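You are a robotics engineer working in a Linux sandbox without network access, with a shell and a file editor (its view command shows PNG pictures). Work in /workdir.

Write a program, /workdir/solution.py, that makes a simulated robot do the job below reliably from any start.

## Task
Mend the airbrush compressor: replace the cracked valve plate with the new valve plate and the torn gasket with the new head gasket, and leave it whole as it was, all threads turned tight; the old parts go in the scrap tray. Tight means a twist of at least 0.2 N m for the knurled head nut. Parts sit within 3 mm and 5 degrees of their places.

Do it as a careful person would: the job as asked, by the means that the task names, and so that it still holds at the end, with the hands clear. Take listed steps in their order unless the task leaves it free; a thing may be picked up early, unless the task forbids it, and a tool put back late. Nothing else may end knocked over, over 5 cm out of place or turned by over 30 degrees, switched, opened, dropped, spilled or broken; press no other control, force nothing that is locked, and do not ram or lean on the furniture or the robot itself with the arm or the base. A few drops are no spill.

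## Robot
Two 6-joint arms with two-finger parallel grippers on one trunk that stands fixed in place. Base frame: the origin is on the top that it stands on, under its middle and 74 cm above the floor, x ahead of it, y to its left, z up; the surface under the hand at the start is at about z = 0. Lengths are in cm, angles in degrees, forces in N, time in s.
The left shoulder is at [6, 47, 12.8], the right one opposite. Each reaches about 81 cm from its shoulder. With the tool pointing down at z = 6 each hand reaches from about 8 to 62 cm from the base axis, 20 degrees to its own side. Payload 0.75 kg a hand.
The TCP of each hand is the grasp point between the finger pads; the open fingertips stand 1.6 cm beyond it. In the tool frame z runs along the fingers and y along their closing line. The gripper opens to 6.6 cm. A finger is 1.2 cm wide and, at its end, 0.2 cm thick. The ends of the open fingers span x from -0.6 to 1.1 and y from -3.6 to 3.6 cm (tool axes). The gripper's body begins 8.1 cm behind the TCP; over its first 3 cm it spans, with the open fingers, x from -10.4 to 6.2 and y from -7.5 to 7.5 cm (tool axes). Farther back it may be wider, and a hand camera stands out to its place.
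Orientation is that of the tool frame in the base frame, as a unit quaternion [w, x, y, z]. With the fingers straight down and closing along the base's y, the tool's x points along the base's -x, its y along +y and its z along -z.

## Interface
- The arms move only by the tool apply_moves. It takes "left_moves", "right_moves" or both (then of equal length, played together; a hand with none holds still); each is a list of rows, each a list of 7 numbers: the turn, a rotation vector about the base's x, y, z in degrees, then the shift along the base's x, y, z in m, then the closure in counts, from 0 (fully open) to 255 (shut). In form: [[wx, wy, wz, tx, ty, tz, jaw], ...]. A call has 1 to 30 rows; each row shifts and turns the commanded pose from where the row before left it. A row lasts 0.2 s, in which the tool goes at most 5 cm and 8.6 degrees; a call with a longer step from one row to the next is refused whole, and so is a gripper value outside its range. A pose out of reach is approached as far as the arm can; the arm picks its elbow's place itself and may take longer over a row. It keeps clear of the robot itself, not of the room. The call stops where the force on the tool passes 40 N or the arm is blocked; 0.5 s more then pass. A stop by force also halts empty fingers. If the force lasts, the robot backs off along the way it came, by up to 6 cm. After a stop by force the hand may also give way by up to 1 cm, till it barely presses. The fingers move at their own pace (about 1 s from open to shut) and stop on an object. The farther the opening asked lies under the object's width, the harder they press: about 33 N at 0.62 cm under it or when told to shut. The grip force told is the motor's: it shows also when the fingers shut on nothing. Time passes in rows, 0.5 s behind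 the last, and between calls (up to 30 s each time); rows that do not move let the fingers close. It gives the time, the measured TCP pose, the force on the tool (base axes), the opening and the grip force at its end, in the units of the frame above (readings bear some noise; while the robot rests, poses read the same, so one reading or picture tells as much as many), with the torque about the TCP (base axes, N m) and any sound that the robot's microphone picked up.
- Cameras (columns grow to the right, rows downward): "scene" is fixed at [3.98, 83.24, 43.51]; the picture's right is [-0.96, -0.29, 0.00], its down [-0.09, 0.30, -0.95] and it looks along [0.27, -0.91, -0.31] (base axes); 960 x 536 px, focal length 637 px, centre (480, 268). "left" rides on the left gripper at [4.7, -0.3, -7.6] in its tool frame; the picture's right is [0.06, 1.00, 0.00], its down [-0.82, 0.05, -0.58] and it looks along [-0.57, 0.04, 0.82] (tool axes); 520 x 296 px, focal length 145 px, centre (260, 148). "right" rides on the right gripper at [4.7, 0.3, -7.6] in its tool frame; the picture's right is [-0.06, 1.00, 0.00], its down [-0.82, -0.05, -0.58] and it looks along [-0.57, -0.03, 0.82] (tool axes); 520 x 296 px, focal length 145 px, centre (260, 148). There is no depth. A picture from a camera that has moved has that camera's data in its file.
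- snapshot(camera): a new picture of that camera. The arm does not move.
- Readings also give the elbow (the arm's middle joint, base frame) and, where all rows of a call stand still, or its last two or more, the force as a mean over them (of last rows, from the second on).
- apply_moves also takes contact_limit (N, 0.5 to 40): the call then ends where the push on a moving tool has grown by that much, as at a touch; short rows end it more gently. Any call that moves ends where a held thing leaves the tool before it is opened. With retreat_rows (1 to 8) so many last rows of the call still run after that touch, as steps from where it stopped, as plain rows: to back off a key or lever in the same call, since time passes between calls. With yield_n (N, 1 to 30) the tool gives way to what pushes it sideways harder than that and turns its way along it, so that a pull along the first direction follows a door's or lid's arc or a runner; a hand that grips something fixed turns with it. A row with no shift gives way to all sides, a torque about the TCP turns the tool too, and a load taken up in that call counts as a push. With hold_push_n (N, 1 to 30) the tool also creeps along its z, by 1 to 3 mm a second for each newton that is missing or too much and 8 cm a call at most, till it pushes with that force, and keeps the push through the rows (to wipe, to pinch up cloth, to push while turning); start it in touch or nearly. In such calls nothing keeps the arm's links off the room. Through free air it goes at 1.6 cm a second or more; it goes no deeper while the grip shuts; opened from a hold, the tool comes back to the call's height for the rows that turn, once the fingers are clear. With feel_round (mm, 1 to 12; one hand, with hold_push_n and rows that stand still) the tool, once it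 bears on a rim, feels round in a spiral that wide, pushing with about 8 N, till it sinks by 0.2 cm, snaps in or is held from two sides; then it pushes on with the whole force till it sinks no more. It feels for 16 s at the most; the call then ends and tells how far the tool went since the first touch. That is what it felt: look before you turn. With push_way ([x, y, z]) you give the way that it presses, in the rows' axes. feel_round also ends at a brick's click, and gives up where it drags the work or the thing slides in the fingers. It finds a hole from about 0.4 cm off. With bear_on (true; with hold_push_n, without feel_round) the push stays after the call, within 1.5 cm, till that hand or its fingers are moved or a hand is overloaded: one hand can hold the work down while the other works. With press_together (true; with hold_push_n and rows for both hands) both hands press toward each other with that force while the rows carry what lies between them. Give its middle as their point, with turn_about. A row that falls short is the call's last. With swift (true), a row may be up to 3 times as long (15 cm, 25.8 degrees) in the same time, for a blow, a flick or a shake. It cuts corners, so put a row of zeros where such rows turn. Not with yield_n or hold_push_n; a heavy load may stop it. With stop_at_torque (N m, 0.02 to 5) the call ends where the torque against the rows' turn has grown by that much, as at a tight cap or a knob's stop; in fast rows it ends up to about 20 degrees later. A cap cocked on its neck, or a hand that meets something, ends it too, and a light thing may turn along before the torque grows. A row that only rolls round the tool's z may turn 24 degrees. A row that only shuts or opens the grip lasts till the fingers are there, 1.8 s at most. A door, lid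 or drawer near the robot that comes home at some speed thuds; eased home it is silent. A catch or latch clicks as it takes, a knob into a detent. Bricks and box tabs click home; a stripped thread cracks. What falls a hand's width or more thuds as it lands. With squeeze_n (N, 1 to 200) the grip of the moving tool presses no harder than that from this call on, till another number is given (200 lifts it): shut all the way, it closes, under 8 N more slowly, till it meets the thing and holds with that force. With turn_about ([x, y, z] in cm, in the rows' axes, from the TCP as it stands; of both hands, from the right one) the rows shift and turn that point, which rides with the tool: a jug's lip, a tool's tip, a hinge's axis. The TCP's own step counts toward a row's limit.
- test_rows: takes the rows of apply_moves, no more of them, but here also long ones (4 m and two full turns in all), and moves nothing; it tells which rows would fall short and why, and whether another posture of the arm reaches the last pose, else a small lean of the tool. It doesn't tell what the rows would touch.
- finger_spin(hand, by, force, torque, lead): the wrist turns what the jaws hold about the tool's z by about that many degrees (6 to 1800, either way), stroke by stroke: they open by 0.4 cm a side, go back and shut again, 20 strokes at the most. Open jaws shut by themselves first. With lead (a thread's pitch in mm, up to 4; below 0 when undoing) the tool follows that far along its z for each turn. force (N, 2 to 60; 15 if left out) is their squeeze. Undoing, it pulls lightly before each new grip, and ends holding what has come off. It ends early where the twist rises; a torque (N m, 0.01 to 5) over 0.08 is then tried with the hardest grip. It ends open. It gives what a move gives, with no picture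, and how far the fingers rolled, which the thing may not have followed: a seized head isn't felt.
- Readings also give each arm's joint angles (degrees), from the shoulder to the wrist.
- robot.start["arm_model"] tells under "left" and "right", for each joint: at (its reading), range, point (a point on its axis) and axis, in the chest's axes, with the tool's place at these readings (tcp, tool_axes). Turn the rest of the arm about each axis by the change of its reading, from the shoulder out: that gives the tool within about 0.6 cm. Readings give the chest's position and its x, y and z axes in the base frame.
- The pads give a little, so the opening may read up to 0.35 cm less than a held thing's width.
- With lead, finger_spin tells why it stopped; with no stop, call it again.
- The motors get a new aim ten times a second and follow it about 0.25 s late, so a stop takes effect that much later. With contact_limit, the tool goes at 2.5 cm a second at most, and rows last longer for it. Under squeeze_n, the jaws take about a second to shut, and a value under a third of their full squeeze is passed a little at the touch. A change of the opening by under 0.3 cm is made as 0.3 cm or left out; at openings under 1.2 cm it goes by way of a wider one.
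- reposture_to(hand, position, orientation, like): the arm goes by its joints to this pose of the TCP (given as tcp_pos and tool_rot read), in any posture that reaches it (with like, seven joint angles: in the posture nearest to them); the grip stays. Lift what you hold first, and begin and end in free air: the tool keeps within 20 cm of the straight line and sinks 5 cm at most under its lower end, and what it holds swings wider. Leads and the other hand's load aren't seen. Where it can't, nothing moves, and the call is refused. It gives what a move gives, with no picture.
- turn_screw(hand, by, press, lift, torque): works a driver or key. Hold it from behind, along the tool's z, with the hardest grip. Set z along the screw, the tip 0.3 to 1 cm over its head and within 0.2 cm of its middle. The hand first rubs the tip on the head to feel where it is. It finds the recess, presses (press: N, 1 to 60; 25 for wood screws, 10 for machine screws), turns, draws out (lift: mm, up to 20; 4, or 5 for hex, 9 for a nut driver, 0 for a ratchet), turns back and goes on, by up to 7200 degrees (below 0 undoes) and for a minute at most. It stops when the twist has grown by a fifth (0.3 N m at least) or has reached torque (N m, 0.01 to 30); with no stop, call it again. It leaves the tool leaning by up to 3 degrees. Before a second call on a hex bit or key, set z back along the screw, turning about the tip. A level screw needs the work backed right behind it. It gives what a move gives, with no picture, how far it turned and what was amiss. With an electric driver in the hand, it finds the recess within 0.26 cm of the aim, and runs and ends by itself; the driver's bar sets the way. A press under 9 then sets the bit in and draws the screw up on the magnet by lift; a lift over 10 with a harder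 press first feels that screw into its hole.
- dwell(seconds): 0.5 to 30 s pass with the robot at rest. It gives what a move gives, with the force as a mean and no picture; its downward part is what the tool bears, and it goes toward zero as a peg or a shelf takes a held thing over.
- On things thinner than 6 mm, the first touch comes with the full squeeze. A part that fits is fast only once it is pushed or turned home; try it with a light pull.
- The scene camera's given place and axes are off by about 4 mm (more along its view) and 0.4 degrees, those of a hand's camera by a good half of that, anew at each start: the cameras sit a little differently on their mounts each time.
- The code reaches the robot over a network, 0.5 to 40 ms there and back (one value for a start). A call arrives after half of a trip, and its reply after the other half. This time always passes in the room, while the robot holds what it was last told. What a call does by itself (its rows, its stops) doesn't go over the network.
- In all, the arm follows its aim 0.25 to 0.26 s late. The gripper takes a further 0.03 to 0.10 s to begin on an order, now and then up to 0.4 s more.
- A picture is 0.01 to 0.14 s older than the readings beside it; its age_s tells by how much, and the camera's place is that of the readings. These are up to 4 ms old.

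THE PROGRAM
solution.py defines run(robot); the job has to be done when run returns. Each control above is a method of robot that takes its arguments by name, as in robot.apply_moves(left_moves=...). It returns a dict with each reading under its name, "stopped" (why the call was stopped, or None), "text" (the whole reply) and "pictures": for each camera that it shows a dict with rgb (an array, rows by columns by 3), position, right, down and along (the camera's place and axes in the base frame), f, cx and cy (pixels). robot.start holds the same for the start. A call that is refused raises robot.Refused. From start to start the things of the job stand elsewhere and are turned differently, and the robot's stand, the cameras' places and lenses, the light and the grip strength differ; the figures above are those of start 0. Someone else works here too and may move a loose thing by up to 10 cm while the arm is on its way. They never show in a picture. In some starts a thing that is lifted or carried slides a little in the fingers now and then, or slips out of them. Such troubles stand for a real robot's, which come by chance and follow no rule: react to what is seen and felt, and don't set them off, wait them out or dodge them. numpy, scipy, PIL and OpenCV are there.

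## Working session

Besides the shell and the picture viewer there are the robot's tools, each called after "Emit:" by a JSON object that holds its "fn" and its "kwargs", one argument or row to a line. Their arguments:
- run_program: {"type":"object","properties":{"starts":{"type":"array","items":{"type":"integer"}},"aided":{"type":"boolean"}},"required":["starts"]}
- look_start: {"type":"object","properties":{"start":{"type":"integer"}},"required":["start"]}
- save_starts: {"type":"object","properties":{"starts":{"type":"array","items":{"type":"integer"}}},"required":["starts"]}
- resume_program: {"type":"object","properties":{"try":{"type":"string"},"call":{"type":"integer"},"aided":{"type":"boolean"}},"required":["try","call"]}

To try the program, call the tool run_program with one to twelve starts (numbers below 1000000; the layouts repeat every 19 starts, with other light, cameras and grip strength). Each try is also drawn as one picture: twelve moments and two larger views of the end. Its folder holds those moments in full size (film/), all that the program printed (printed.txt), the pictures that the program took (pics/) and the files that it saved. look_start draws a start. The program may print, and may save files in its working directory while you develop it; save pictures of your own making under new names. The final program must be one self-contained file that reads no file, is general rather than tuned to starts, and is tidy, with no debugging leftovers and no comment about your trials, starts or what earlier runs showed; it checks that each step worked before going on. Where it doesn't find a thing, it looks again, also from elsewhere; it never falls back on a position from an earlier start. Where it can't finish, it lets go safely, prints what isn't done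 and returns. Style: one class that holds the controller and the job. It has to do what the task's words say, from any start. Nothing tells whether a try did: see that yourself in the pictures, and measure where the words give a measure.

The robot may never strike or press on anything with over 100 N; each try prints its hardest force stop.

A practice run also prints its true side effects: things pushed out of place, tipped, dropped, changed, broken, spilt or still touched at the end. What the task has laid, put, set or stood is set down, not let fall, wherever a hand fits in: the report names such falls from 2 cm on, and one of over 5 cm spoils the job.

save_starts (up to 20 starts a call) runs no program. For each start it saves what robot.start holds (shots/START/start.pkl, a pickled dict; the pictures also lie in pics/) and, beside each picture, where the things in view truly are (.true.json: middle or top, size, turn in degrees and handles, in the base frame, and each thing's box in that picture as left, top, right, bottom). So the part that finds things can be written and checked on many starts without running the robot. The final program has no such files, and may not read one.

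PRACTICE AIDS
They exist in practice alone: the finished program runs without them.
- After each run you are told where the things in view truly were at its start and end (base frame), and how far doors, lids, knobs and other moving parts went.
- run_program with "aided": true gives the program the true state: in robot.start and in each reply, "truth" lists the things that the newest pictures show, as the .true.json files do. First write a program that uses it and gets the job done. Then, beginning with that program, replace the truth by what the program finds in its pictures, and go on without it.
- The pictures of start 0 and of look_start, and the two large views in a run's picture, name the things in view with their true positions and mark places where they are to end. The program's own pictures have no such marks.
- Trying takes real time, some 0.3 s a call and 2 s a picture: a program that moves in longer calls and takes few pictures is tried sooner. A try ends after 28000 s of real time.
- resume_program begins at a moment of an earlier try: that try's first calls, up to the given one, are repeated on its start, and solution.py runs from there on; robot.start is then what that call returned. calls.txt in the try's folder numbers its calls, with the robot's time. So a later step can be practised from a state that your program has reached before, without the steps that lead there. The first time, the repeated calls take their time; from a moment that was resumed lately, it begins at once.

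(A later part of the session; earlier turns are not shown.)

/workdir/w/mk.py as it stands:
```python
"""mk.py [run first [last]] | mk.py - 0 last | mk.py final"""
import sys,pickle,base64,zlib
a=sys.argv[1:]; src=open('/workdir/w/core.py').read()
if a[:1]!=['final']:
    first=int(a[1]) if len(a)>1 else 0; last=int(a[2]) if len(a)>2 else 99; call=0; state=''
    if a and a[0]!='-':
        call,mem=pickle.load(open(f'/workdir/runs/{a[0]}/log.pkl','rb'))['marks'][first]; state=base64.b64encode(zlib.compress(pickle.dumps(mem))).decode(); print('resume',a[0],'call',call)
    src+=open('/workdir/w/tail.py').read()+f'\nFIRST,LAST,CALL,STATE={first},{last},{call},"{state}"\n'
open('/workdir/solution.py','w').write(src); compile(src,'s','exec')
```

```bash
cd /workdir/w; wc -l core.py tail.py mk.py; sed -n 1,330p core.py
```

```text
 1311 core.py
   96 tail.py
    9 mk.py
 1416 total
"""Mends the airbrush compressor: fits the new valve plate and head gasket and scraps the old ones.

Everything is found in the hand cameras' pictures by fitting shape models to colour edges. Each
sight of the compressor also refines the arms' joint offsets and the cameras' mounts.
Lengths are in cm and angles in degrees; a pose is a 4 x 4 matrix. A part's frame lies in the
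middle of its underside, the compressor's on the table under its head, with x along the studs' line.
"""
from collections import namedtuple

import cv2
import numpy as np
from numpy.linalg import inv, norm
from scipy.spatial.transform import Rotation

HANDS = ('left', 'right')
JOINTS = [0, 1, 3, 4, 5, 6]                 # the readings that belong to real joints
SHOULDER = {'left': np.array([6, 47, 12.8]), 'right': np.array([6, -47, 12.8])}
REACH, WRIST, FINGERTIP, OPEN = 59.5, 20., 1.6, 6.6
DOWN = np.diag([-1., 1, -1, 1])             # the tool pointing down, its camera looking along x

STUD, STUD_TIP = 3.1, 19.                   # the studs' distance from the middle, and their height
THREAD, PITCH = .6, .1                      # how far a nut is screwed down, and how far by each turn
TURNS, STROKE = 360 * THREAD / PITCH, 315   # a stroke of whole eighths keeps the fingers on the knurl's flats
MARGIN = 1.3                                # room round the hand where it lays a part down
LIMITS = (16, .2), (28, .2), (40, -1.5)     # steepest lean and least room for picking up, the gentlest first
TOUCH = 8.5                                 # N of upward force beyond all friction
TIGHT = .33                                 # N m that the nuts are given, beyond the wrist's friction

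# Where a part's holes are tried, one after the other, relative to where the studs are seen.
PROBES = [(0, 0)] * 2 + [(radius * np.cos(angle), radius * np.sin(angle)) for radius, count in ((.15, 4), (.28, 8))
                         for angle in np.arange(count) * 2 * np.pi / count]

# seat: height on the compressor; along: place on the studs' line; spare: left below the fingertips
Part = namedtuple('Part', 'length width height colour seat along spare', defaults=(0, 0, 0))
PARTS = {
    'cracked plate': Part(8.8, 5., .8, 'soot', 11.8),
    'valve plate': Part(8.8, 5., .8, 'metal', 11.8),
    'torn gasket': Part(9.4, 5.8, .5, 'rust', 12.6, 0, -.15),
    'head gasket': Part(9.4, 5.8, .5, 'green', 12.6, 0, -.15),
    'cylinder head': Part(8.8, 5.2, 2.2, 'metal', 13.1, 0, .5),
    'head cover': Part(9.2, 5.6, 1., 'dark', 15.3, 0, .1),
    'first sleeve': Part(1.6, 1.6, 1.2, 'grey', 16.3, -STUD, .2),
    'second sleeve': Part(1.6, 1.6, 1.2, 'grey', 16.3, STUD, .2),
    'first nut': Part(2.6, 2.6, 1.3, 'brass', 17.5, -STUD, .15),
    'second nut': Part(2.6, 2.6, 1.3, 'brass', 17.5, STUD, .15),
    'scrap tray': Part(19., 15., 2.5, 'red'),
}
SPARES = ('valve plate', 'head gasket')
SCRAP = ('torn gasket', 'cracked plate')
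COVERS = ('head cover', 'cylinder head')
SLEEVES = ('first sleeve', 'second sleeve')
NUTS = ('first nut', 'second nut')

# log red/green and its spread, log blue/green and its spread, range of log brightness over the table's
COLOURS = {
    'table': (-.21, .06, -.15, .06, -.9, .35), 'dark': (0, .07, .01, .07, -3, -.45),
    'metal': (0, .06, 0, .06, -.6, .6), 'grey': (0, .06, 0, .06, -1.1, .6), 'light': (0, .06, 0, .06, -.2, .7),
    'black': (0, .2, 0, .2, -4, -1.5), 'blue': (-.42, .2, .4, .16, -1.6, 0),
    'brass': (.22, .12, -1.1, .4, -1, .5), 'green': (-.75, .2, -.4, .1, -.5, .5),
    'rust': (.4, .1, -.22, .08, -1.3, -.3), 'soot': (.17, .08, -.17, .08, -1.2, -.25),
    'red': (.9, .25, -.05, .1, -1.5, 0),
}
# Shapes of unknown colour: a 'hole' has edges, a 'mirror' only backs those of others, a 'mask' hides them.
SHADES = [*COLOURS, 'hole', 'mirror', 'mask']
TABLE, MIRROR, MASK = (SHADES.index(shade) for shade in ('table', 'mirror', 'mask'))
MATCH, SURE = .36, .7                       # share of a model's edges borne out: at least, and beyond doubt

CELL = .5
GRID = np.stack(np.meshgrid(np.arange(0, 47, CELL), np.arange(-46, 46, CELL), [0.]), -1)[:, :, 0]


def pose(place=(0, 0, 0), turn=(0, 0, 0)):
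    """The pose with that place and rotation vector."""
    matrix = np.eye(4)
    matrix[:3, :3] = cv2.Rodrigues(np.radians(np.asarray(turn, float)))[0]
    matrix[:3, 3] = place
    return matrix


def flat(x, y, yaw=0, z=0):
    return pose((x, y, z), (0, 0, yaw))


def raised(matrix, by):
    return pose((0, 0, by)) @ matrix


def turn_of(matrix):
    return Rotation.from_matrix(matrix[:3, :3]).as_rotvec(degrees=True)


def twist_of(matrix):
    return np.r_[matrix[:3, 3], turn_of(matrix)]


def bearing(vector):
    return np.degrees(np.arctan2(vector[1], vector[0]))


def tilt_of(matrix):
    return np.degrees(np.arccos(np.clip(matrix[2, 2], -1, 1)))


def wrap(angle, span=360):
    return (angle + span / 2) % span - span / 2


def moved(matrix, points):
    return np.asarray(points) @ matrix[:3, :3].T + matrix[:3, 3]


def lattice(xs, ys, zs):
    return np.array([[x, y, z] for x in xs for y in ys for z in zs], float)


def box(x0, x1, y0, y1, z0, z1, rounding=0):
    """The corners of a box."""
    corners = lattice((x0 + rounding, x1 - rounding), (y0 + rounding, y1 - rounding), (z0 + rounding, z1 - rounding))
    if not rounding:
        return corners
    ways = np.array([[i, j, 3 - i - j] for i in range(4) for j in range(4 - i)], float)
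    ways *= rounding / norm(ways, axis=1, keepdims=True)
    return (corners[:, None] + lattice(*[(-1, 1)] * 3)[:, None] * ways).reshape(-1, 3)


def rod(axis, a, b, radius, low, high, low_rounding=0, high_rounding=0):
    """The corners of a cylinder along 'x', 'y' or 'z' whose other two coordinates are a and b."""
    around = np.linspace(0, 2 * np.pi, 32, endpoint=False)
    rings = []
    for end, way, rounding in ((low, 1, low_rounding), (high, -1, high_rounding)):
        for angle in np.radians([0, 30, 60, 90] if rounding else [0]):
            r, level = radius - rounding * (1 - np.sin(angle)), end + way * rounding * (1 - np.cos(angle))
            rings.append(np.c_[a + r * np.cos(around), b + r * np.sin(around), np.full(32, level)])
    return np.vstack(rings)[:, {'x': [2, 0, 1], 'y': [0, 2, 1], 'z': [0, 1, 2]}[axis]]


# A shape is a convex body: (corners, shade, layer). Higher layers hide lower ones.
BODY = [
    (box(-7.43, -4.59, -6.04, 6.04, 1.4, 1.61), 'dark', 3),
    (box(10.68, 13.52, -6.04, 6.04, 1.4, 1.61), 'dark', 3),
    (rod('x', 0, 5.93, 2.06, -14.3, -11.23, .3, .3), 'metal', 9),
    (rod('x', 0, 5.93, 3.98, -10.28, -4.62, .55), 'dark', 9),
    (box(-4.57, 4.3, -4.17, 4.17, 1.78, 9.88, .61), 'blue', 9),
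    (rod('x', 0, 5.93, 4.46, 4.4, 11.59), 'blue', 9),
    (rod('x', 0, 5.93, 4.59, 11.59, 14.23, 0, .66), 'dark', 9),
    (box(7.87, 10.63, -7.53, -4.77, 6.15, 8.41), 'metal', 9),
    (rod('z', 9.25, -6.15, 1.05, 8.41, 10.05), 'dark', 9),
    (rod('y', 9.25, 7.38, 1.66, -9.03, -7.57), 'dark', 9),
    (rod('z', 0, 0, 2.6, 9.6, 11.4), 'mask', 11),
]


class Mender:
    """The controller and the job.

    A LookupError means that a thing is not where it was taken to be, and the step is begun anew;
    a RuntimeError ends the job.
    """

    def __init__(self, robot):
        self.robot = robot
        self.reading = robot.start
        self.links = {hand: self.arm_links(hand) for hand in HANDS}
        self.aim = {hand: self.read_pose(hand) for hand in HANDS}      # the commanded poses
        self.jaw = {hand: 0 for hand in HANDS}
        # For each arm six joint offsets and its camera's shift and turn; then the compressor's x, y and yaw.
        self.state = np.zeros(27)
        self.spread = np.diag(np.r_[([2.5] * 6 + [.3] * 6) * 2, 50, 50, 90] ** 2)
        self.located = False
        # What bears each thing (the table, the compressor, the tray or a hand), and the thing's pose in that frame.
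        self.things = {name: ('compressor', self.seat(name)) for name in SCRAP + COVERS + SLEEVES + NUTS}
        self.lost = []                                                 # things whose place is in doubt
        self.wound = {name: 0 for name in NUTS}                        # degrees that each nut has been run down
        self.free = np.zeros(GRID.shape[:2], bool)                     # where the table was last seen bare

    # ---------------------------------------------------------------- where things are

    @staticmethod
    def is_round(name):
        return name in SLEEVES + NUTS

    @staticmethod
    def seat(name):
        return pose((PARTS[name].along, 0, PARTS[name].seat))

    def frame(self, bearer):
        if bearer in HANDS:
            return self.tool(bearer)
        return np.eye(4) if bearer == 'table' else self.where(bearer)

    def where(self, name):
        if name == 'compressor':
            return flat(*self.state[24:])
        bearer, place = self.things[name]
        return self.frame(bearer) @ place

    def note(self, name, bearer, place):
        self.things[name] = (bearer, inv(self.frame(bearer)) @ place)

    def borne_by(self, bearer):
        return [name for name in self.things if self.things[name][0] == bearer]

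    def missed(self, name, how):
        """Notes that a thing has to be looked for, and returns the error to raise."""
        if name not in self.lost:
            self.lost.append(name)
        return LookupError(f'the {name} {how}')

    # ---------------------------------------------------------------- the arms' geometry

    def arm_links(self, hand):
        model, chest = self.reading['arm_model'][hand], np.array(self.reading['chest position'])
        axes = np.array(model['axis'], float)[JOINTS]
        tool = pose(np.array(model['tcp']) + chest, turn_of(np.array(model['tool_axes']).T))
        return (np.array(model['at'])[JOINTS], np.array(model['point'])[JOINTS] + chest,
                axes / norm(axes, axis=1, keepdims=True), tool)

    def forward(self, hand, joints):
        """The tool's pose at these joint angles, and how it shifts and turns by a degree of each joint."""
        zero, points, axes, tool = self.links[hand]
        chain, pivots, ways = np.eye(4), [], []
        for angle, point, axis in zip(joints - zero, points, axes):
            pivots.append(moved(chain, point))
            ways.append(chain[:3, :3] @ axis)
            chain = chain @ pose(point, axis * angle) @ pose(-point)
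        chain = chain @ tool
        return chain, np.c_[np.radians(np.cross(ways, chain[:3, 3] - pivots)), ways].T

    def inverse(self, hand, goal, joints):
        """The joint angles for a tool pose, from angles nearby."""
        for _ in range(4):
            now, slopes = self.forward(hand, joints)
            miss = np.r_[goal[:3, 3] - now[:3, 3], turn_of(goal @ inv(now))]
            joints = joints + np.clip(np.linalg.solve(slopes.T @ slopes + 1e-4 * np.eye(6), slopes.T @ miss), -20, 20)
        return joints

    def displacement(self, hand, joints, by):
        """How the hand is displaced when its joints stand by that much off these angles."""
        return self.forward(hand, joints + by)[0] @ inv(self.forward(hand, joints)[0])

    @staticmethod
    def share(hand):
        """The entries of the state that hold an arm's errors."""
        return np.arange(12) + 12 * HANDS.index(hand)

    def joints(self, hand):
        return np.array(self.reading[hand + '_joint angles'], float)[JOINTS]

    def read_pose(self, hand):
        w, x, y, z = self.reading[hand + '_tool_rot']
        return pose(self.reading[hand + '_tcp_pos'], Rotation.from_quat([x, y, z, w]).as_rotvec(degrees=True))

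    def tool(self, hand):
        """Where the tool truly is."""
        return self.displacement(hand, self.joints(hand), self.state[self.share(hand)[:6]]) @ self.read_pose(hand)

    def camera(self, picture, state=None):
        """Where the camera truly was."""
        errors = (self.state if state is None else state)[self.share(picture['hand'])]
        return (self.displacement(picture['hand'], picture['joints'], errors[:6]) @ picture['pose']
                @ pose(errors[6:9], errors[9:]))

    def learn(self, picture, seen, weights):
        """Refines the state by a sight of the compressor (a Kalman filter). False if the sight cannot be right."""
        noise = 2 * inv(weights + 1e-4 * np.eye(6)) + np.diag([.015] * 3 + [.06] * 3) ** 2
        used = np.r_[self.share(picture['hand']), 24:27]

        def miss(state):
            return twist_of(inv(seen) @ inv(self.camera(picture, state)) @ flat(*state[24:]))

        for shifted in ((.01, .01, .03), (5, 5, 15)):
            spread, state = self.spread.copy(), self.state
            spread[used, used] += np.r_[[.07] * 6, [0] * 6, shifted] ** 2
            for _ in range(4):
                base, slopes = miss(state), np.zeros((6, 27))
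                for index in used:
                    slopes[:, index] = (miss(state + .01 * np.eye(27)[index]) - base) / .01
                surprise = -base - slopes @ (self.state - state)
                trust = inv(slopes @ spread @ slopes.T + noise)
                gain = spread @ slopes.T @ trust
                state = self.state + gain @ surprise
            if surprise @ trust @ surprise < 45:
                spread -= gain @ slopes @ spread
                self.state, self.spread = state, (spread + spread.T) / 2
                return True
        return False

    # ---------------------------------------------------------------- shape models

    def part_shapes(self, name):
        part = PARTS[name]
        x, y, z = part.length / 2, part.width / 2, part.height
        if name == 'scrap tray':
            return [(box(-x, x, -y, y, 0, z), part.colour, .1)]
        if name in NUTS:
            shapes = [(rod('z', 0, 0, 1.28, 0, z, .1, .1), part.colour, z)]
        elif name in SLEEVES:
            top = 'light' if name in self.borne_by('compressor') else part.colour     # against the dark cover
            shapes = [(rod('z', 0, 0, .812, 0, z), 'mirror', z), (rod('z', 0, 0, .812, z, z), top, z + .01)]
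        else:
            marks = [(rod('z', along, 0, .38, z, z), 'hole') for along in (-STUD, STUD)]
            if name.endswith('gasket'):
                marks.append((rod('z', 0, 0, 1.66, z, z), 'hole'))
            if name.endswith('plate'):
                marks += [(box(-1.2, 1.2, side - .33, side + .33, z, z), 'blue' if name in SPARES else 'dark')
                          for side in (-.77, .77)]
            return [(box(-x, x, -y, y, 0, z), part.colour, z)] + [(*mark, z + .01) for mark in marks]
        if name not in self.borne_by('compressor'):
            shapes.append((rod('z', 0, 0, .32, z, z), 'black', z + .02))
        return shapes

    def compressor_shapes(self, without=None):
        fitted = self.borne_by('compressor')
        top = {name: self.things[name][1][2, 3] + PARTS[name].height for name in fitted}
        uppermost = max((name for name in fitted if not self.is_round(name)), key=top.get, default=None)
        shapes = BODY + [(box(-4.12, 4.12, -2.21, 2.21, 11.4, 11.8), 'mask' if fitted else 'metal', 11.8)]
        if not fitted:
            shapes.append((rod('z', 0, 0, 1.64, 11.8, 11.8), 'soot', 11.81))
        for name in fitted:
            if name != without:
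                place, bare = self.things[name][1], self.is_round(name) or name == uppermost
                shapes += [(moved(place, corners), shade if bare else 'mask', layer + place[2, 3])
                           for corners, shade, layer in self.part_shapes(name)]
        for along in (-STUD, STUD):
            foot = max([11.8] + [top[name] for name in fitted if PARTS[name].along in (0, along)])
            if foot < 17.2:
                shapes.append((rod('z', along, 0, .22, foot, 17.2), 'mask', 17.2))
            if foot < STUD_TIP - .1:
                shapes.append((rod('z', along, 0, .29, max(foot, 17.2), STUD_TIP, 0, .1), 'metal', STUD_TIP))
        return shapes
```

```bash
cd /workdir/w; sed -n 330,720p core.py
```

```text
        return shapes

    @staticmethod
    def finger_shapes(opening):
        finger = np.array([[-.7, 0, 1.7], [1.2, 0, 1.7], [-.7, .4, 1.7], [1.2, .4, 1.7], [-1.3, -.1, -5],
                           [2, -.1, -5], [-1.3, 4, -4], [2.2, 4, -3.2], [2.2, 9, -4.6]]) + [0, opening / 2, 0]
        return [(corners, 'mask', 99) for corners in (finger, finger * [1, -1, 1], box(-6, 2, -9, 9, -7, -5.5))]

    def scenery(self, picture, without=None):
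        """All that is known to be there but the one thing, as shapes in the camera's frame."""
        groups = [(self.where(name), self.part_shapes(name)) for name in self.things
                  if name != without and self.things[name][0] != 'compressor']
        if self.located and without != 'compressor':
            groups.append((self.where('compressor'), self.compressor_shapes(without)))
        camera = self.camera(picture)
        groups.append((camera @ inv(self.mount(picture)), self.finger_shapes(picture['opening'])))
        return [(moved(inv(camera) @ place, corners), shade, layer + place[2, 3])
                for place, shapes in groups for corners, shade, layer in shapes]

    def mount(self, picture):
        """The camera's pose in the tool's frame."""
        errors = self.state[self.share(picture['hand'])]
        return picture['mount'] @ pose(errors[6:9], errors[9:])

    # ---------------------------------------------------------------- pictures

    def look(self, hand):
        """Takes a picture with a hand's camera."""
        picture = self.develop(hand, self.robot.snapshot(camera=hand)['pictures'][hand])
        if self.located:
            self.chart(picture)
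        return picture

    def develop(self, hand, shot):
        """Rates each pixel for each shade, with the table's colour as the white balance."""
        logs = np.log(cv2.GaussianBlur(shot['rgb'].astype('f4'), (0, 0), .6) + 8)
        tints = np.stack([logs[..., 0] - logs[..., 1], logs[..., 2] - logs[..., 1], logs[..., 1]], -1)
        table = tints[((tints > [-.4, -.33, 4.4]) & (tints < [-.1, -.03, 6])).all(-1)]
        if len(table) > 2000:
            tints += [-.21, -.15, 0] - np.median(table, 0)
        else:
            tints -= [0, 0, 5.17]
        red, blue, light = np.moveaxis(tints, -1, 0)
        likeness = []
        for mid_red, red_spread, mid_blue, blue_spread, darkest, lightest in COLOURS.values():
            distance = (((red - mid_red) / red_spread) ** 2 + ((blue - mid_blue) / blue_spread) ** 2
                        + ((light - np.clip(light, darkest, lightest)) / .15) ** 2)
            likeness.append(1 / (1 + (distance / 5) ** 2))
        likeness += [np.zeros_like(light)] * (len(SHADES) - len(COLOURS))
        place = pose(shot['position'], turn_of(np.stack([shot['right'], shot['down'], shot['along']], 1)))
        return dict(hand=hand, joints=self.joints(hand), pose=place, mount=inv(self.read_pose(hand)) @ place,
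                    opening=self.reading[hand + '_grip_width'], rgb=shot['rgb'].astype('f4'),
                    likeness=np.stack(likeness, -1), focal=shot['f'], centre=np.array([shot['cx'], shot['cy']]) - .5)

    @staticmethod
    def project(picture, points):
        return points[..., :2] / np.maximum(points[..., 2:], .3) * picture['focal'] + picture['centre']

    @staticmethod
    def sample(image, pixels, blend=cv2.INTER_LINEAR):
        pixels = pixels.astype('f4')
        return cv2.remap(image, pixels[..., 0], pixels[..., 1], blend)

    def paint(self, picture, shapes):
        """Which shape shows at each half pixel (-1 for none), each shape's outline, and its rank from the back."""
        canvas = np.full(2 * np.array(picture['rgb'].shape[:2]), -1, np.int32)
        order = sorted(range(len(shapes)), key=lambda k: (shapes[k][2], -norm(shapes[k][0].mean(0))))
        outlines = {}
        for k in order:
            corners = shapes[k][0]
            if corners[:, 2].max() > .5:
                pixels = self.project(picture, corners)
                hull = cv2.convexHull(pixels.astype('f4'), returnPoints=False)[:, 0]
                cv2.fillConvexPoly(canvas, np.round(pixels[hull] * 32 + 8).astype('i4'), k, shift=4)
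                outlines[k] = corners[hull], pixels[hull]
        return canvas, outlines, np.r_[np.argsort(order), -1]

    def hidden(self, picture, shapes, border):
        """The pixels that these shapes hide, with a border."""
        covered = (self.paint(picture, shapes)[0][::2, ::2] >= 0).astype('u1')
        return cv2.dilate(covered, np.ones((2 * border + 1,) * 2, 'u1'))

    def edges(self, picture, model, seen, others):
        """Samples along the model's visible edges: points, pixels, outward normals, inner and outer shade."""
        shapes = [(moved(seen, corners), shade, layer) for corners, shade, layer in model] + others
        shades = np.array([SHADES.index(shape[1]) for shape in shapes] + [TABLE])
        canvas, outlines, rank = self.paint(picture, shapes)
        samples = [np.zeros((0, 8))]
        for k, (corners, pixels) in outlines.items():
            sides = np.roll(pixels, -1, 0) - pixels
            lengths = norm(sides, axis=1)
            ends = np.r_[0, np.cumsum(lengths)]
            if k >= len(model) or shades[k] >= MIRROR or corners[:, 2].min() < .5 or ends[-1] < 15:
                continue
            count = max(12, int(ends[-1] / 3))
            along = (np.arange(count) + .5) * ends[-1] / count
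            side = np.searchsorted(ends, along) - 1
            part = ((along - ends[side]) / lengths[side])[:, None]
            first, second = corners[side], np.roll(corners, -1, 0)[side]
            deep = part * first[:, 2:] / (part * first[:, 2:] + (1 - part) * second[:, 2:])
            samples.append(np.c_[first + deep * (second - first), pixels[side] + part * sides[side],
                                 sides[side, ::-1] * [1, -1] / lengths[side, None], np.full(count, k)])
        samples = np.vstack(samples)
        samples = samples[((samples[:, 3:5] > 3) & (samples[:, 3:5] < np.array(canvas.shape[::-1]) / 2 - 4)).all(1)]
        points, pixels, normals, owner = samples[:, :3], samples[:, 3:5], samples[:, 5:7], samples[:, 7].astype(int)
        inner, outer = (canvas[tuple(np.round((pixels + step * normals) * 2 + .5).astype(int).T[::-1])]
                        for step in (-1, 1.5))
        shown = ((inner == owner) & (rank[outer] < rank[owner])
                 & (shades[outer] != shades[owner]) & (shades[outer] != MASK))
        return moved(inv(seen), points[shown]), pixels[shown], normals[shown], shades[owner[shown]], shades[outer[shown]]

    @staticmethod
    def agreement(picture, pixels, normals, inner, outer, gap=2.):
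        """How well the colours on both sides of edges are those expected, from 0 to 1."""
        likeness = picture['likeness']
        last = np.array(likeness.shape[1::-1]) - 1
        within, beyond = (np.moveaxis(np.clip(np.round(pixels + step * normals).astype(int), 0, last), -1, 0)[::-1]
                          for step in (-gap, gap))
        return (.6 * np.maximum(likeness[(*within, inner)] - likeness[(*beyond, inner)], 0)
                + .4 * np.maximum(likeness[(*beyond, outer)] - likeness[(*within, outer)], 0))

    def slide(self, picture, model, seen, others, span):
        """Shifts a model across the picture to where it agrees best. Returns the agreement and the new pose."""
        _, pixels, normals, inner, outer = self.edges(picture, model, seen, others)
        if len(pixels) < 10:
            return 0, seen
        shifts = lattice(range(-span, span + 1, 2), range(-span, span + 1, 2), [0])[:, :2]
        scores = self.agreement(picture, pixels + shifts[:, None], normals, inner, outer, 2.5).mean(1)
        old, new = (np.r_[pixels.mean(0) + shift - picture['centre'], picture['focal']]
                    for shift in (0, shifts[scores.argmax()]))
        return scores.max(), pose(turn=np.degrees(np.cross(old, new) / norm(old) / norm(new))) @ seen

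    def trace(self, picture, pixels, normals, inner, outer, span):
        """The best real edge across each expected one, and its weight."""
        steps = np.arange(-span - 1.5, span + 1.51, .25)
        line = pixels[:, None] + steps[:, None] * normals[:, None]
        aside = .8 * normals[:, None, ::-1] * [1, -1]
        colours = sum(self.sample(picture['rgb'], line + k * aside, cv2.INTER_CUBIC) for k in (-1, 0, 1)) / 3
        contrast, steps, line = norm(colours[:, 8:] - colours[:, :-8], axis=2), steps[4:-4], line[:, 4:-4]
        peak = np.zeros_like(contrast)
        peak[:, 1:-1] = (contrast[:, 1:-1] >= contrast[:, 2:]) & (contrast[:, 1:-1] > contrast[:, :-2])
        merit = peak * np.minimum(contrast / 40, 1) * (
            self.agreement(picture, line, normals[:, None], inner[:, None], outer[:, None]) + .1)
        best, rows = (merit * np.exp(-.5 * (steps / span) ** 2)).argmax(1), np.arange(len(pixels))
        weight = np.minimum(1.6 * merit[rows, best], 1) * (contrast[rows, best] > 12)
        light = np.maximum(colours, 0) ** 2.2           # the lens blurs light, so edges lie where that changes most
        contrast = norm(light[:, 8:] - light[:, :-8], axis=2)
        best = np.clip((contrast * (abs(np.arange(len(steps)) - best[:, None]) <= 1)).argmax(1), 1, len(steps) - 2)
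        before, at, after = (contrast[rows, best + k] for k in (-1, 0, 1))
        offset = steps[best] + .25 * np.clip(.5 * (before - after) / np.minimum(before - 2 * at + after, -1e-6), -1, 1)
        return pixels + offset[:, None] * normals, weight

    def fit(self, picture, model, seen, others, expected, leeway):
        """Fits a model to the picture's edges. Returns the match, its pose in the camera and that pose's weights."""
        prior = np.diag(1 / np.square(leeway))
        scale = picture['focal'] / norm(seen[:3, 3])
        for span in (np.clip(.7 * scale, 6, 10), 5, 3, 2, 1.5, 1.5):
            points, pixels, normals, inner, outer = self.edges(picture, model, seen, others)
            if len(points) < 10:
                return 0, seen, None
            found, merit = self.trace(picture, pixels, normals, inner, outer, span)
            for _ in range(3):
                now = moved(seen, points)
                miss = ((self.project(picture, now) - found) * normals).sum(1)
                slopes = np.c_[normals, -(normals * now[:, :2]).sum(1) / now[:, 2]] * picture['focal'] / now[:, 2:]
                slopes = slopes @ seen[:3, :3]
                slopes = np.c_[slopes, np.radians(np.cross(points, slopes))]
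                weight = merit / (1 + (miss / max(.3 * span, .06 * scale)) ** 2)
                weights = slopes.T @ (slopes * weight[:, None])
                step = -np.linalg.solve(weights + prior,
                                        slopes.T @ (weight * miss) + prior @ twist_of(inv(expected) @ seen))
                seen = seen @ pose(step[:3], step[3:])
        return weight.sum() / (len(weight) + 4), seen, weights

    def leeway(self, name):
        """How far a thing's shift and turn may be off what is expected, along its own axes."""
        if name == 'compressor':
            return 2, 2, 2, 3, 3, 8
        if name == 'scrap tray':
            return 3, 3, .2, .2, .2, 10
        bearer = self.things[name][0]
        if not self.is_round(name):
            return (1, .15, .5, 1, 6, 1.5) if bearer in HANDS else (2, 2, 1, 1.5, 1.5, 10)
        # A picture tells little of the height of so small a part.
        return (.5, .15, .01, .2, .2, .2) if bearer in HANDS else (2, 2, .1 if bearer == 'table' else .01, .2, .2, .2)

    def best_fit(self, picture, name, guesses, span):
        """The best fit of a thing near any of these poses."""
        if not guesses:
            return 0, None, None
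        camera, others = self.camera(picture), self.scenery(picture, name)
        if name == 'compressor':
            model = self.compressor_shapes()
        else:
            model = [(corners, shade, layer + guesses[0][2, 3]) for corners, shade, layer in self.part_shapes(name)]
        guesses = [inv(camera) @ guess for guess in guesses]
        best = self.fit(picture, model, guesses[0], others, guesses[0], self.leeway(name))
        for scales in ((1,), (.88, 1.1))[:1 if name == 'scrap tray' else 2]:
            if best[0] < SURE - .12 * (name == 'compressor'):
                starts = [(*self.slide(picture, model, pose(guess[:3, 3] * (scale - 1)) @ guess, others, span), guess)
                          for guess in guesses for scale in scales]
                for _, start, guess in sorted(starts, key=lambda start: -start[0])[:3]:
                    best = max(best, self.fit(picture, model, start, others, guess, self.leeway(name)),
                               key=lambda result: result[0])
        return best

    def sight(self, picture, name, span=10):
        """Fits a thing near where it is expected, and notes its pose if it is there. Returns the match, or 0."""
        guesses = [self.where(name)]
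        if name in self.borne_by(picture['hand']):      # it may have slid along the fingers
            guesses += [guesses[0] @ flat(share * PARTS[name].length, 0) for share in (-.22, -.11, .11, .22)]
        match, seen, weights = self.best_fit(picture, name, guesses, span)
        return match * (match > MATCH and self.accept(picture, name, seen, weights))

    def accept(self, picture, name, seen, weights):
        place = self.camera(picture) @ seen
        if name == 'scrap tray':
            place = flat(*place[:2, 3], bearing(place[:, 0]))
        if name != 'compressor':
            self.note(name, self.things[name][0], place)
            return True
        if not self.located:
            self.state[24:] = *place[:2, 3], bearing(place[:, 0])
        self.state[26] = bearing(place[:, 0]) + wrap(self.state[26] - bearing(place[:, 0]))
        learnt = self.learn(picture, seen, weights)
        self.located |= learnt
        return learnt

    def candidates(self, picture, name, marks, near, radius):
        """How fully the picture shows these marks (shade, height, x, length, width), and at which poses on the table."""
        camera = self.camera(picture)
        cover = [shape for shape in self.scenery(picture, name) if shape[1] != PARTS['scrap tray'].colour]
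        shown = (1 - self.hidden(picture, cover, 1)).astype('f4')
        cell = max(.2, marks[0][4] / 12)
        steps = np.arange(-radius, radius, cell)
        plane = np.stack(np.meshgrid(near[0] + steps, near[1] + steps, [0]), -1)[:, :, 0]
        yaws = np.arange(0, 360 if len(marks) > 1 else 180, 180 if self.is_round(name) else 10)
        scores = np.zeros((len(yaws), len(steps), len(steps)), 'f4')
        for shade, height, x, length, width in marks:
            pixels = self.project(picture, moved(inv(camera), plane + [0, 0, height]))
            visible = self.sample(shown, pixels)
            chart = self.sample(picture['likeness'][..., SHADES.index(shade)].astype('f4'), pixels) * visible
            half = int((abs(x) + np.hypot(length, width) / 2) / cell) + 5
            offsets = np.stack(np.meshgrid(*[np.arange(-half, half + 1) * cell] * 2), -1)
            for score, yaw in zip(scores, yaws):
                beyond = (abs(offsets @ flat(0, 0, yaw)[:2, :2] - [x, 0]) - [length / 2, width / 2]).max(-1)
                within, ring = beyond < -cell / 2, (beyond > cell) & (beyond < 4 * cell)
                for image, kernel in ((1.25 * chart - .25 * visible, within), (-chart, ring)):
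                    score += cv2.filter2D(image, -1, kernel / kernel.sum() / len(marks), borderType=cv2.BORDER_CONSTANT)
        score = scores.max(0) * (norm(plane[..., :2] - camera[:2, 3], axis=-1) < 1.6 * camera[2, 3])
        peaks = np.argwhere((score > .12) & (score == cv2.dilate(score, np.ones((13, 13), 'u1'))))
        peaks = sorted(map(tuple, peaks), key=lambda peak: -score[peak])[:4]
        return score.max(), [flat(*plane[peak][:2], yaws[scores[(..., *peak)].argmax()]) for peak in peaks]

    def search(self, pictures, name, near=(28, 0), radius=48, least=MATCH):
        """Looks for a thing anywhere on the table within that distance of a point, and notes its best match."""
        before = self.things.get(name)
        if name == 'compressor':
            marks = [('blue', 8, 8, 7, 8.5), ('dark', 8, -7.5, 5.5, 7.5), ('metal', 7, -12.8, 3, 4)]
            marks += [(PARTS[part].colour, PARTS[part].seat + PARTS[part].height, PARTS[part].along, *PARTS[part][:2])
                      for part in self.borne_by(name) if part in NUTS]
        else:
            marks = [(PARTS[name].colour, PARTS[name].height, 0, *PARTS[name][:2])]
            yaw = bearing(self.where(name if before else 'compressor')[:, 0])
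            self.things[name] = ('table', self.where(name) if before else np.eye(4))
        fits = []
        for picture in pictures:
            score, guesses = self.candidates(picture, name, marks, near, radius)
            if name == 'compressor':
                guesses = [guess @ flat(0, 0, turn) for guess in guesses for turn in (-16, -8, 0, 8, 16)]
            else:       # of a thing's two look-alike turns the lesser is taken
                guesses = [flat(*guess[:2, 3], yaw + wrap(bearing(guess[:, 0]) - yaw, 180)) for guess in guesses]
            match, seen, weights = self.best_fit(picture, name, guesses, 14 if name == 'compressor' else 4)
            if match > least:
                fits.append((match * score, picture, name, seen, weights))
        if fits:
            return self.accept(*max(fits, key=lambda fit: fit[0])[1:])
        self.things.pop(name, None)
        if before:
            self.things[name] = before
        return False

    def chart(self, picture):
        """Notes where the picture shows bare table and where not."""
        camera = self.camera(picture)
        pixels = self.project(picture, moved(inv(camera), GRID))
        shown = self.sample(1 - self.hidden(picture, self.scenery(picture), 5), pixels, cv2.INTER_NEAREST) > 0
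        shown &= norm(GRID[..., :2] - camera[:2, 3], axis=-1) < 1.3 * camera[2, 3]
        bare = self.sample(cv2.medianBlur(picture['likeness'][..., TABLE].astype('f4'), 5), pixels) > .3
        self.free[shown] = bare[shown]

    # ---------------------------------------------------------------- moving

    def play(self, hand, poses, stride=8.4, **options):
        """Leads the commanded pose through these poses. Returns why the arm stopped, if it did."""
        aim, rows, aims = self.aim[hand], [], []
        for goal in poses:
            shift, turn = goal[:3, 3] - aim[:3, 3], turn_of(goal @ inv(aim))
            count = int(max(norm(shift) / 4.8, norm(turn) / stride)) + 1
            shift, turn = np.round(shift / count, 2), np.round(turn / count, 2)
            for _ in range(count):
                aim = pose(aim[:3, 3] + shift, turn) @ pose(-aim[:3, 3]) @ aim
                aims.append(aim)
                rows.append([*turn.tolist(), *(shift / 100).tolist(), self.jaw[hand]])
        stopped = None
        while rows and not stopped:
            self.reading = self.robot.apply_moves(**{hand + '_moves': rows[:30]}, **options)
            stopped = self.reading['stopped']
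            self.aim[hand] = self.command_for(hand, self.tool(hand), self.joints(hand)) if stopped else aims[:30][-1]
            rows, aims = rows[30:], aims[30:]
            for name in self.borne_by(hand):
                if not self.grips(hand, name):
                    self.note(name, 'table', self.where(name))
                    raise self.missed(name, 'has slipped out of the fingers')
        return stopped

    def grips(self, hand, name):
        return abs(self.reading[hand + '_grip_width'] - PARTS[name].width + .1) < .45

    def set_opening(self, hand, width):
        self.jaw[hand] = int(round(255 * np.clip(1 - width / OPEN, 0, 1)))

    def open_to(self, hand, width):
        self.set_opening(hand, width)
        self.play(hand, [self.aim[hand]])

    def shut(self, hand, name, squeeze=200):
        self.set_opening(hand, 0)
        self.play(hand, [self.aim[hand]], squeeze_n=squeeze)
        if not self.grips(hand, name):
            self.play(hand, [self.aim[hand]] * 3)
        if not self.grips(hand, name):
            raise LookupError(f'the fingers did not shut on the {name}')

    @staticmethod
    def arm_line(hand, tool):
        """From the shoulder to the wrist."""
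        return tool[:3, 3] - WRIST * tool[:3, 2] - SHOULDER[hand]

    def reachable(self, hand, tool):
        """The tool leant outward about its TCP as far as the arm needs to reach it."""
        for _ in range(60):
            line = self.arm_line(hand, tool)
            if norm(line) <= REACH + .1:
                break
            tool = pose(tool[:3, 3], .5 * np.cross(line, [0, 0, 1]) / norm(line[:2])) @ pose(-tool[:3, 3]) @ tool
        return tool

    @staticmethod
    def stance(hand, tool):
        """A tool pose as x, y, z, its lean about x and y, and its yaw off the arm's bearing."""
        lean = np.cross([0, 0, -1], tool[:3, 2])
        lean *= tilt_of(tool @ DOWN) / max(norm(lean), 1e-9)
        yaw = bearing((pose(turn=-lean) @ tool @ DOWN)[:, 0]) - bearing(tool[:3, 3] - SHOULDER[hand])
        return np.r_[tool[:3, 3], lean[:2], wrap(yaw)]

    @staticmethod
    def from_stance(hand, stance):
        yaw = stance[5] + bearing(np.subtract(stance[:3], SHOULDER[hand]))
        return pose(stance[:3], (*stance[3:5], 0)) @ flat(0, 0, yaw) @ DOWN

    def wrist_yaw(self, hand):
        """The last joint's angle, counter-clockwise from above."""
        return self.joints(hand)[5] * (1 if hand == 'left' else -1)

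    def obstacles(self, without=()):
        """Upright blocks: the way into their frame, their lower and upper x and y, and their top."""
        blocks = [(np.eye(4), (-5.5, -5.5), (5.5, 5.5), 9), (np.eye(4), (-20, -4), (2.5, 4), 18)]    # the trunk
        if self.located:
            frame = inv(self.where('compressor'))
            blocks += [(frame, (-4.8, -3), (4.8, 3), STUD_TIP + .1), (frame, (-14.4, -5), (14.4, 5), 10.6),
                       (frame, (7, -9.2), (11.5, 0), 10.2)]
        for name in self.borne_by('table'):
            if name not in without:
                place, half = self.where(name), np.array(PARTS[name][:2]) / 2
                blocks.append((inv(place), -half, half, place[2, 3] + PARTS[name].height))
        return blocks

    def hand_points(self, hand, tool, opening, carrying=True):
        """Points on the underside of the fingers, the hand, the forearm and what is held."""
        half = opening / 2
        points = [lattice((-.7, 1.2), (-half - out, half + out), (z,)) for out, z in ((.3, 1.6), (2, -1.2), (4, -4))]
        points.append(lattice(np.linspace(-10.4, 6.2, 5), np.linspace(-7.5, 7.5, 5), (-7.8,)))
        for name in self.borne_by(hand) * carrying:
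            x, y = np.array(PARTS[name][:2]) / 2
            points.append(moved(self.things[name][1], lattice((-x, 0, x), (-y, y), (0,))))
        forearm = SHOULDER[hand] + np.linspace(.5, 1, 9)[:, None] * self.arm_line(hand, tool) - [0, 0, 4]
        return np.vstack([moved(tool, np.vstack(points)), forearm])

    @staticmethod
    def intrusion(points, blocks, margin):
```

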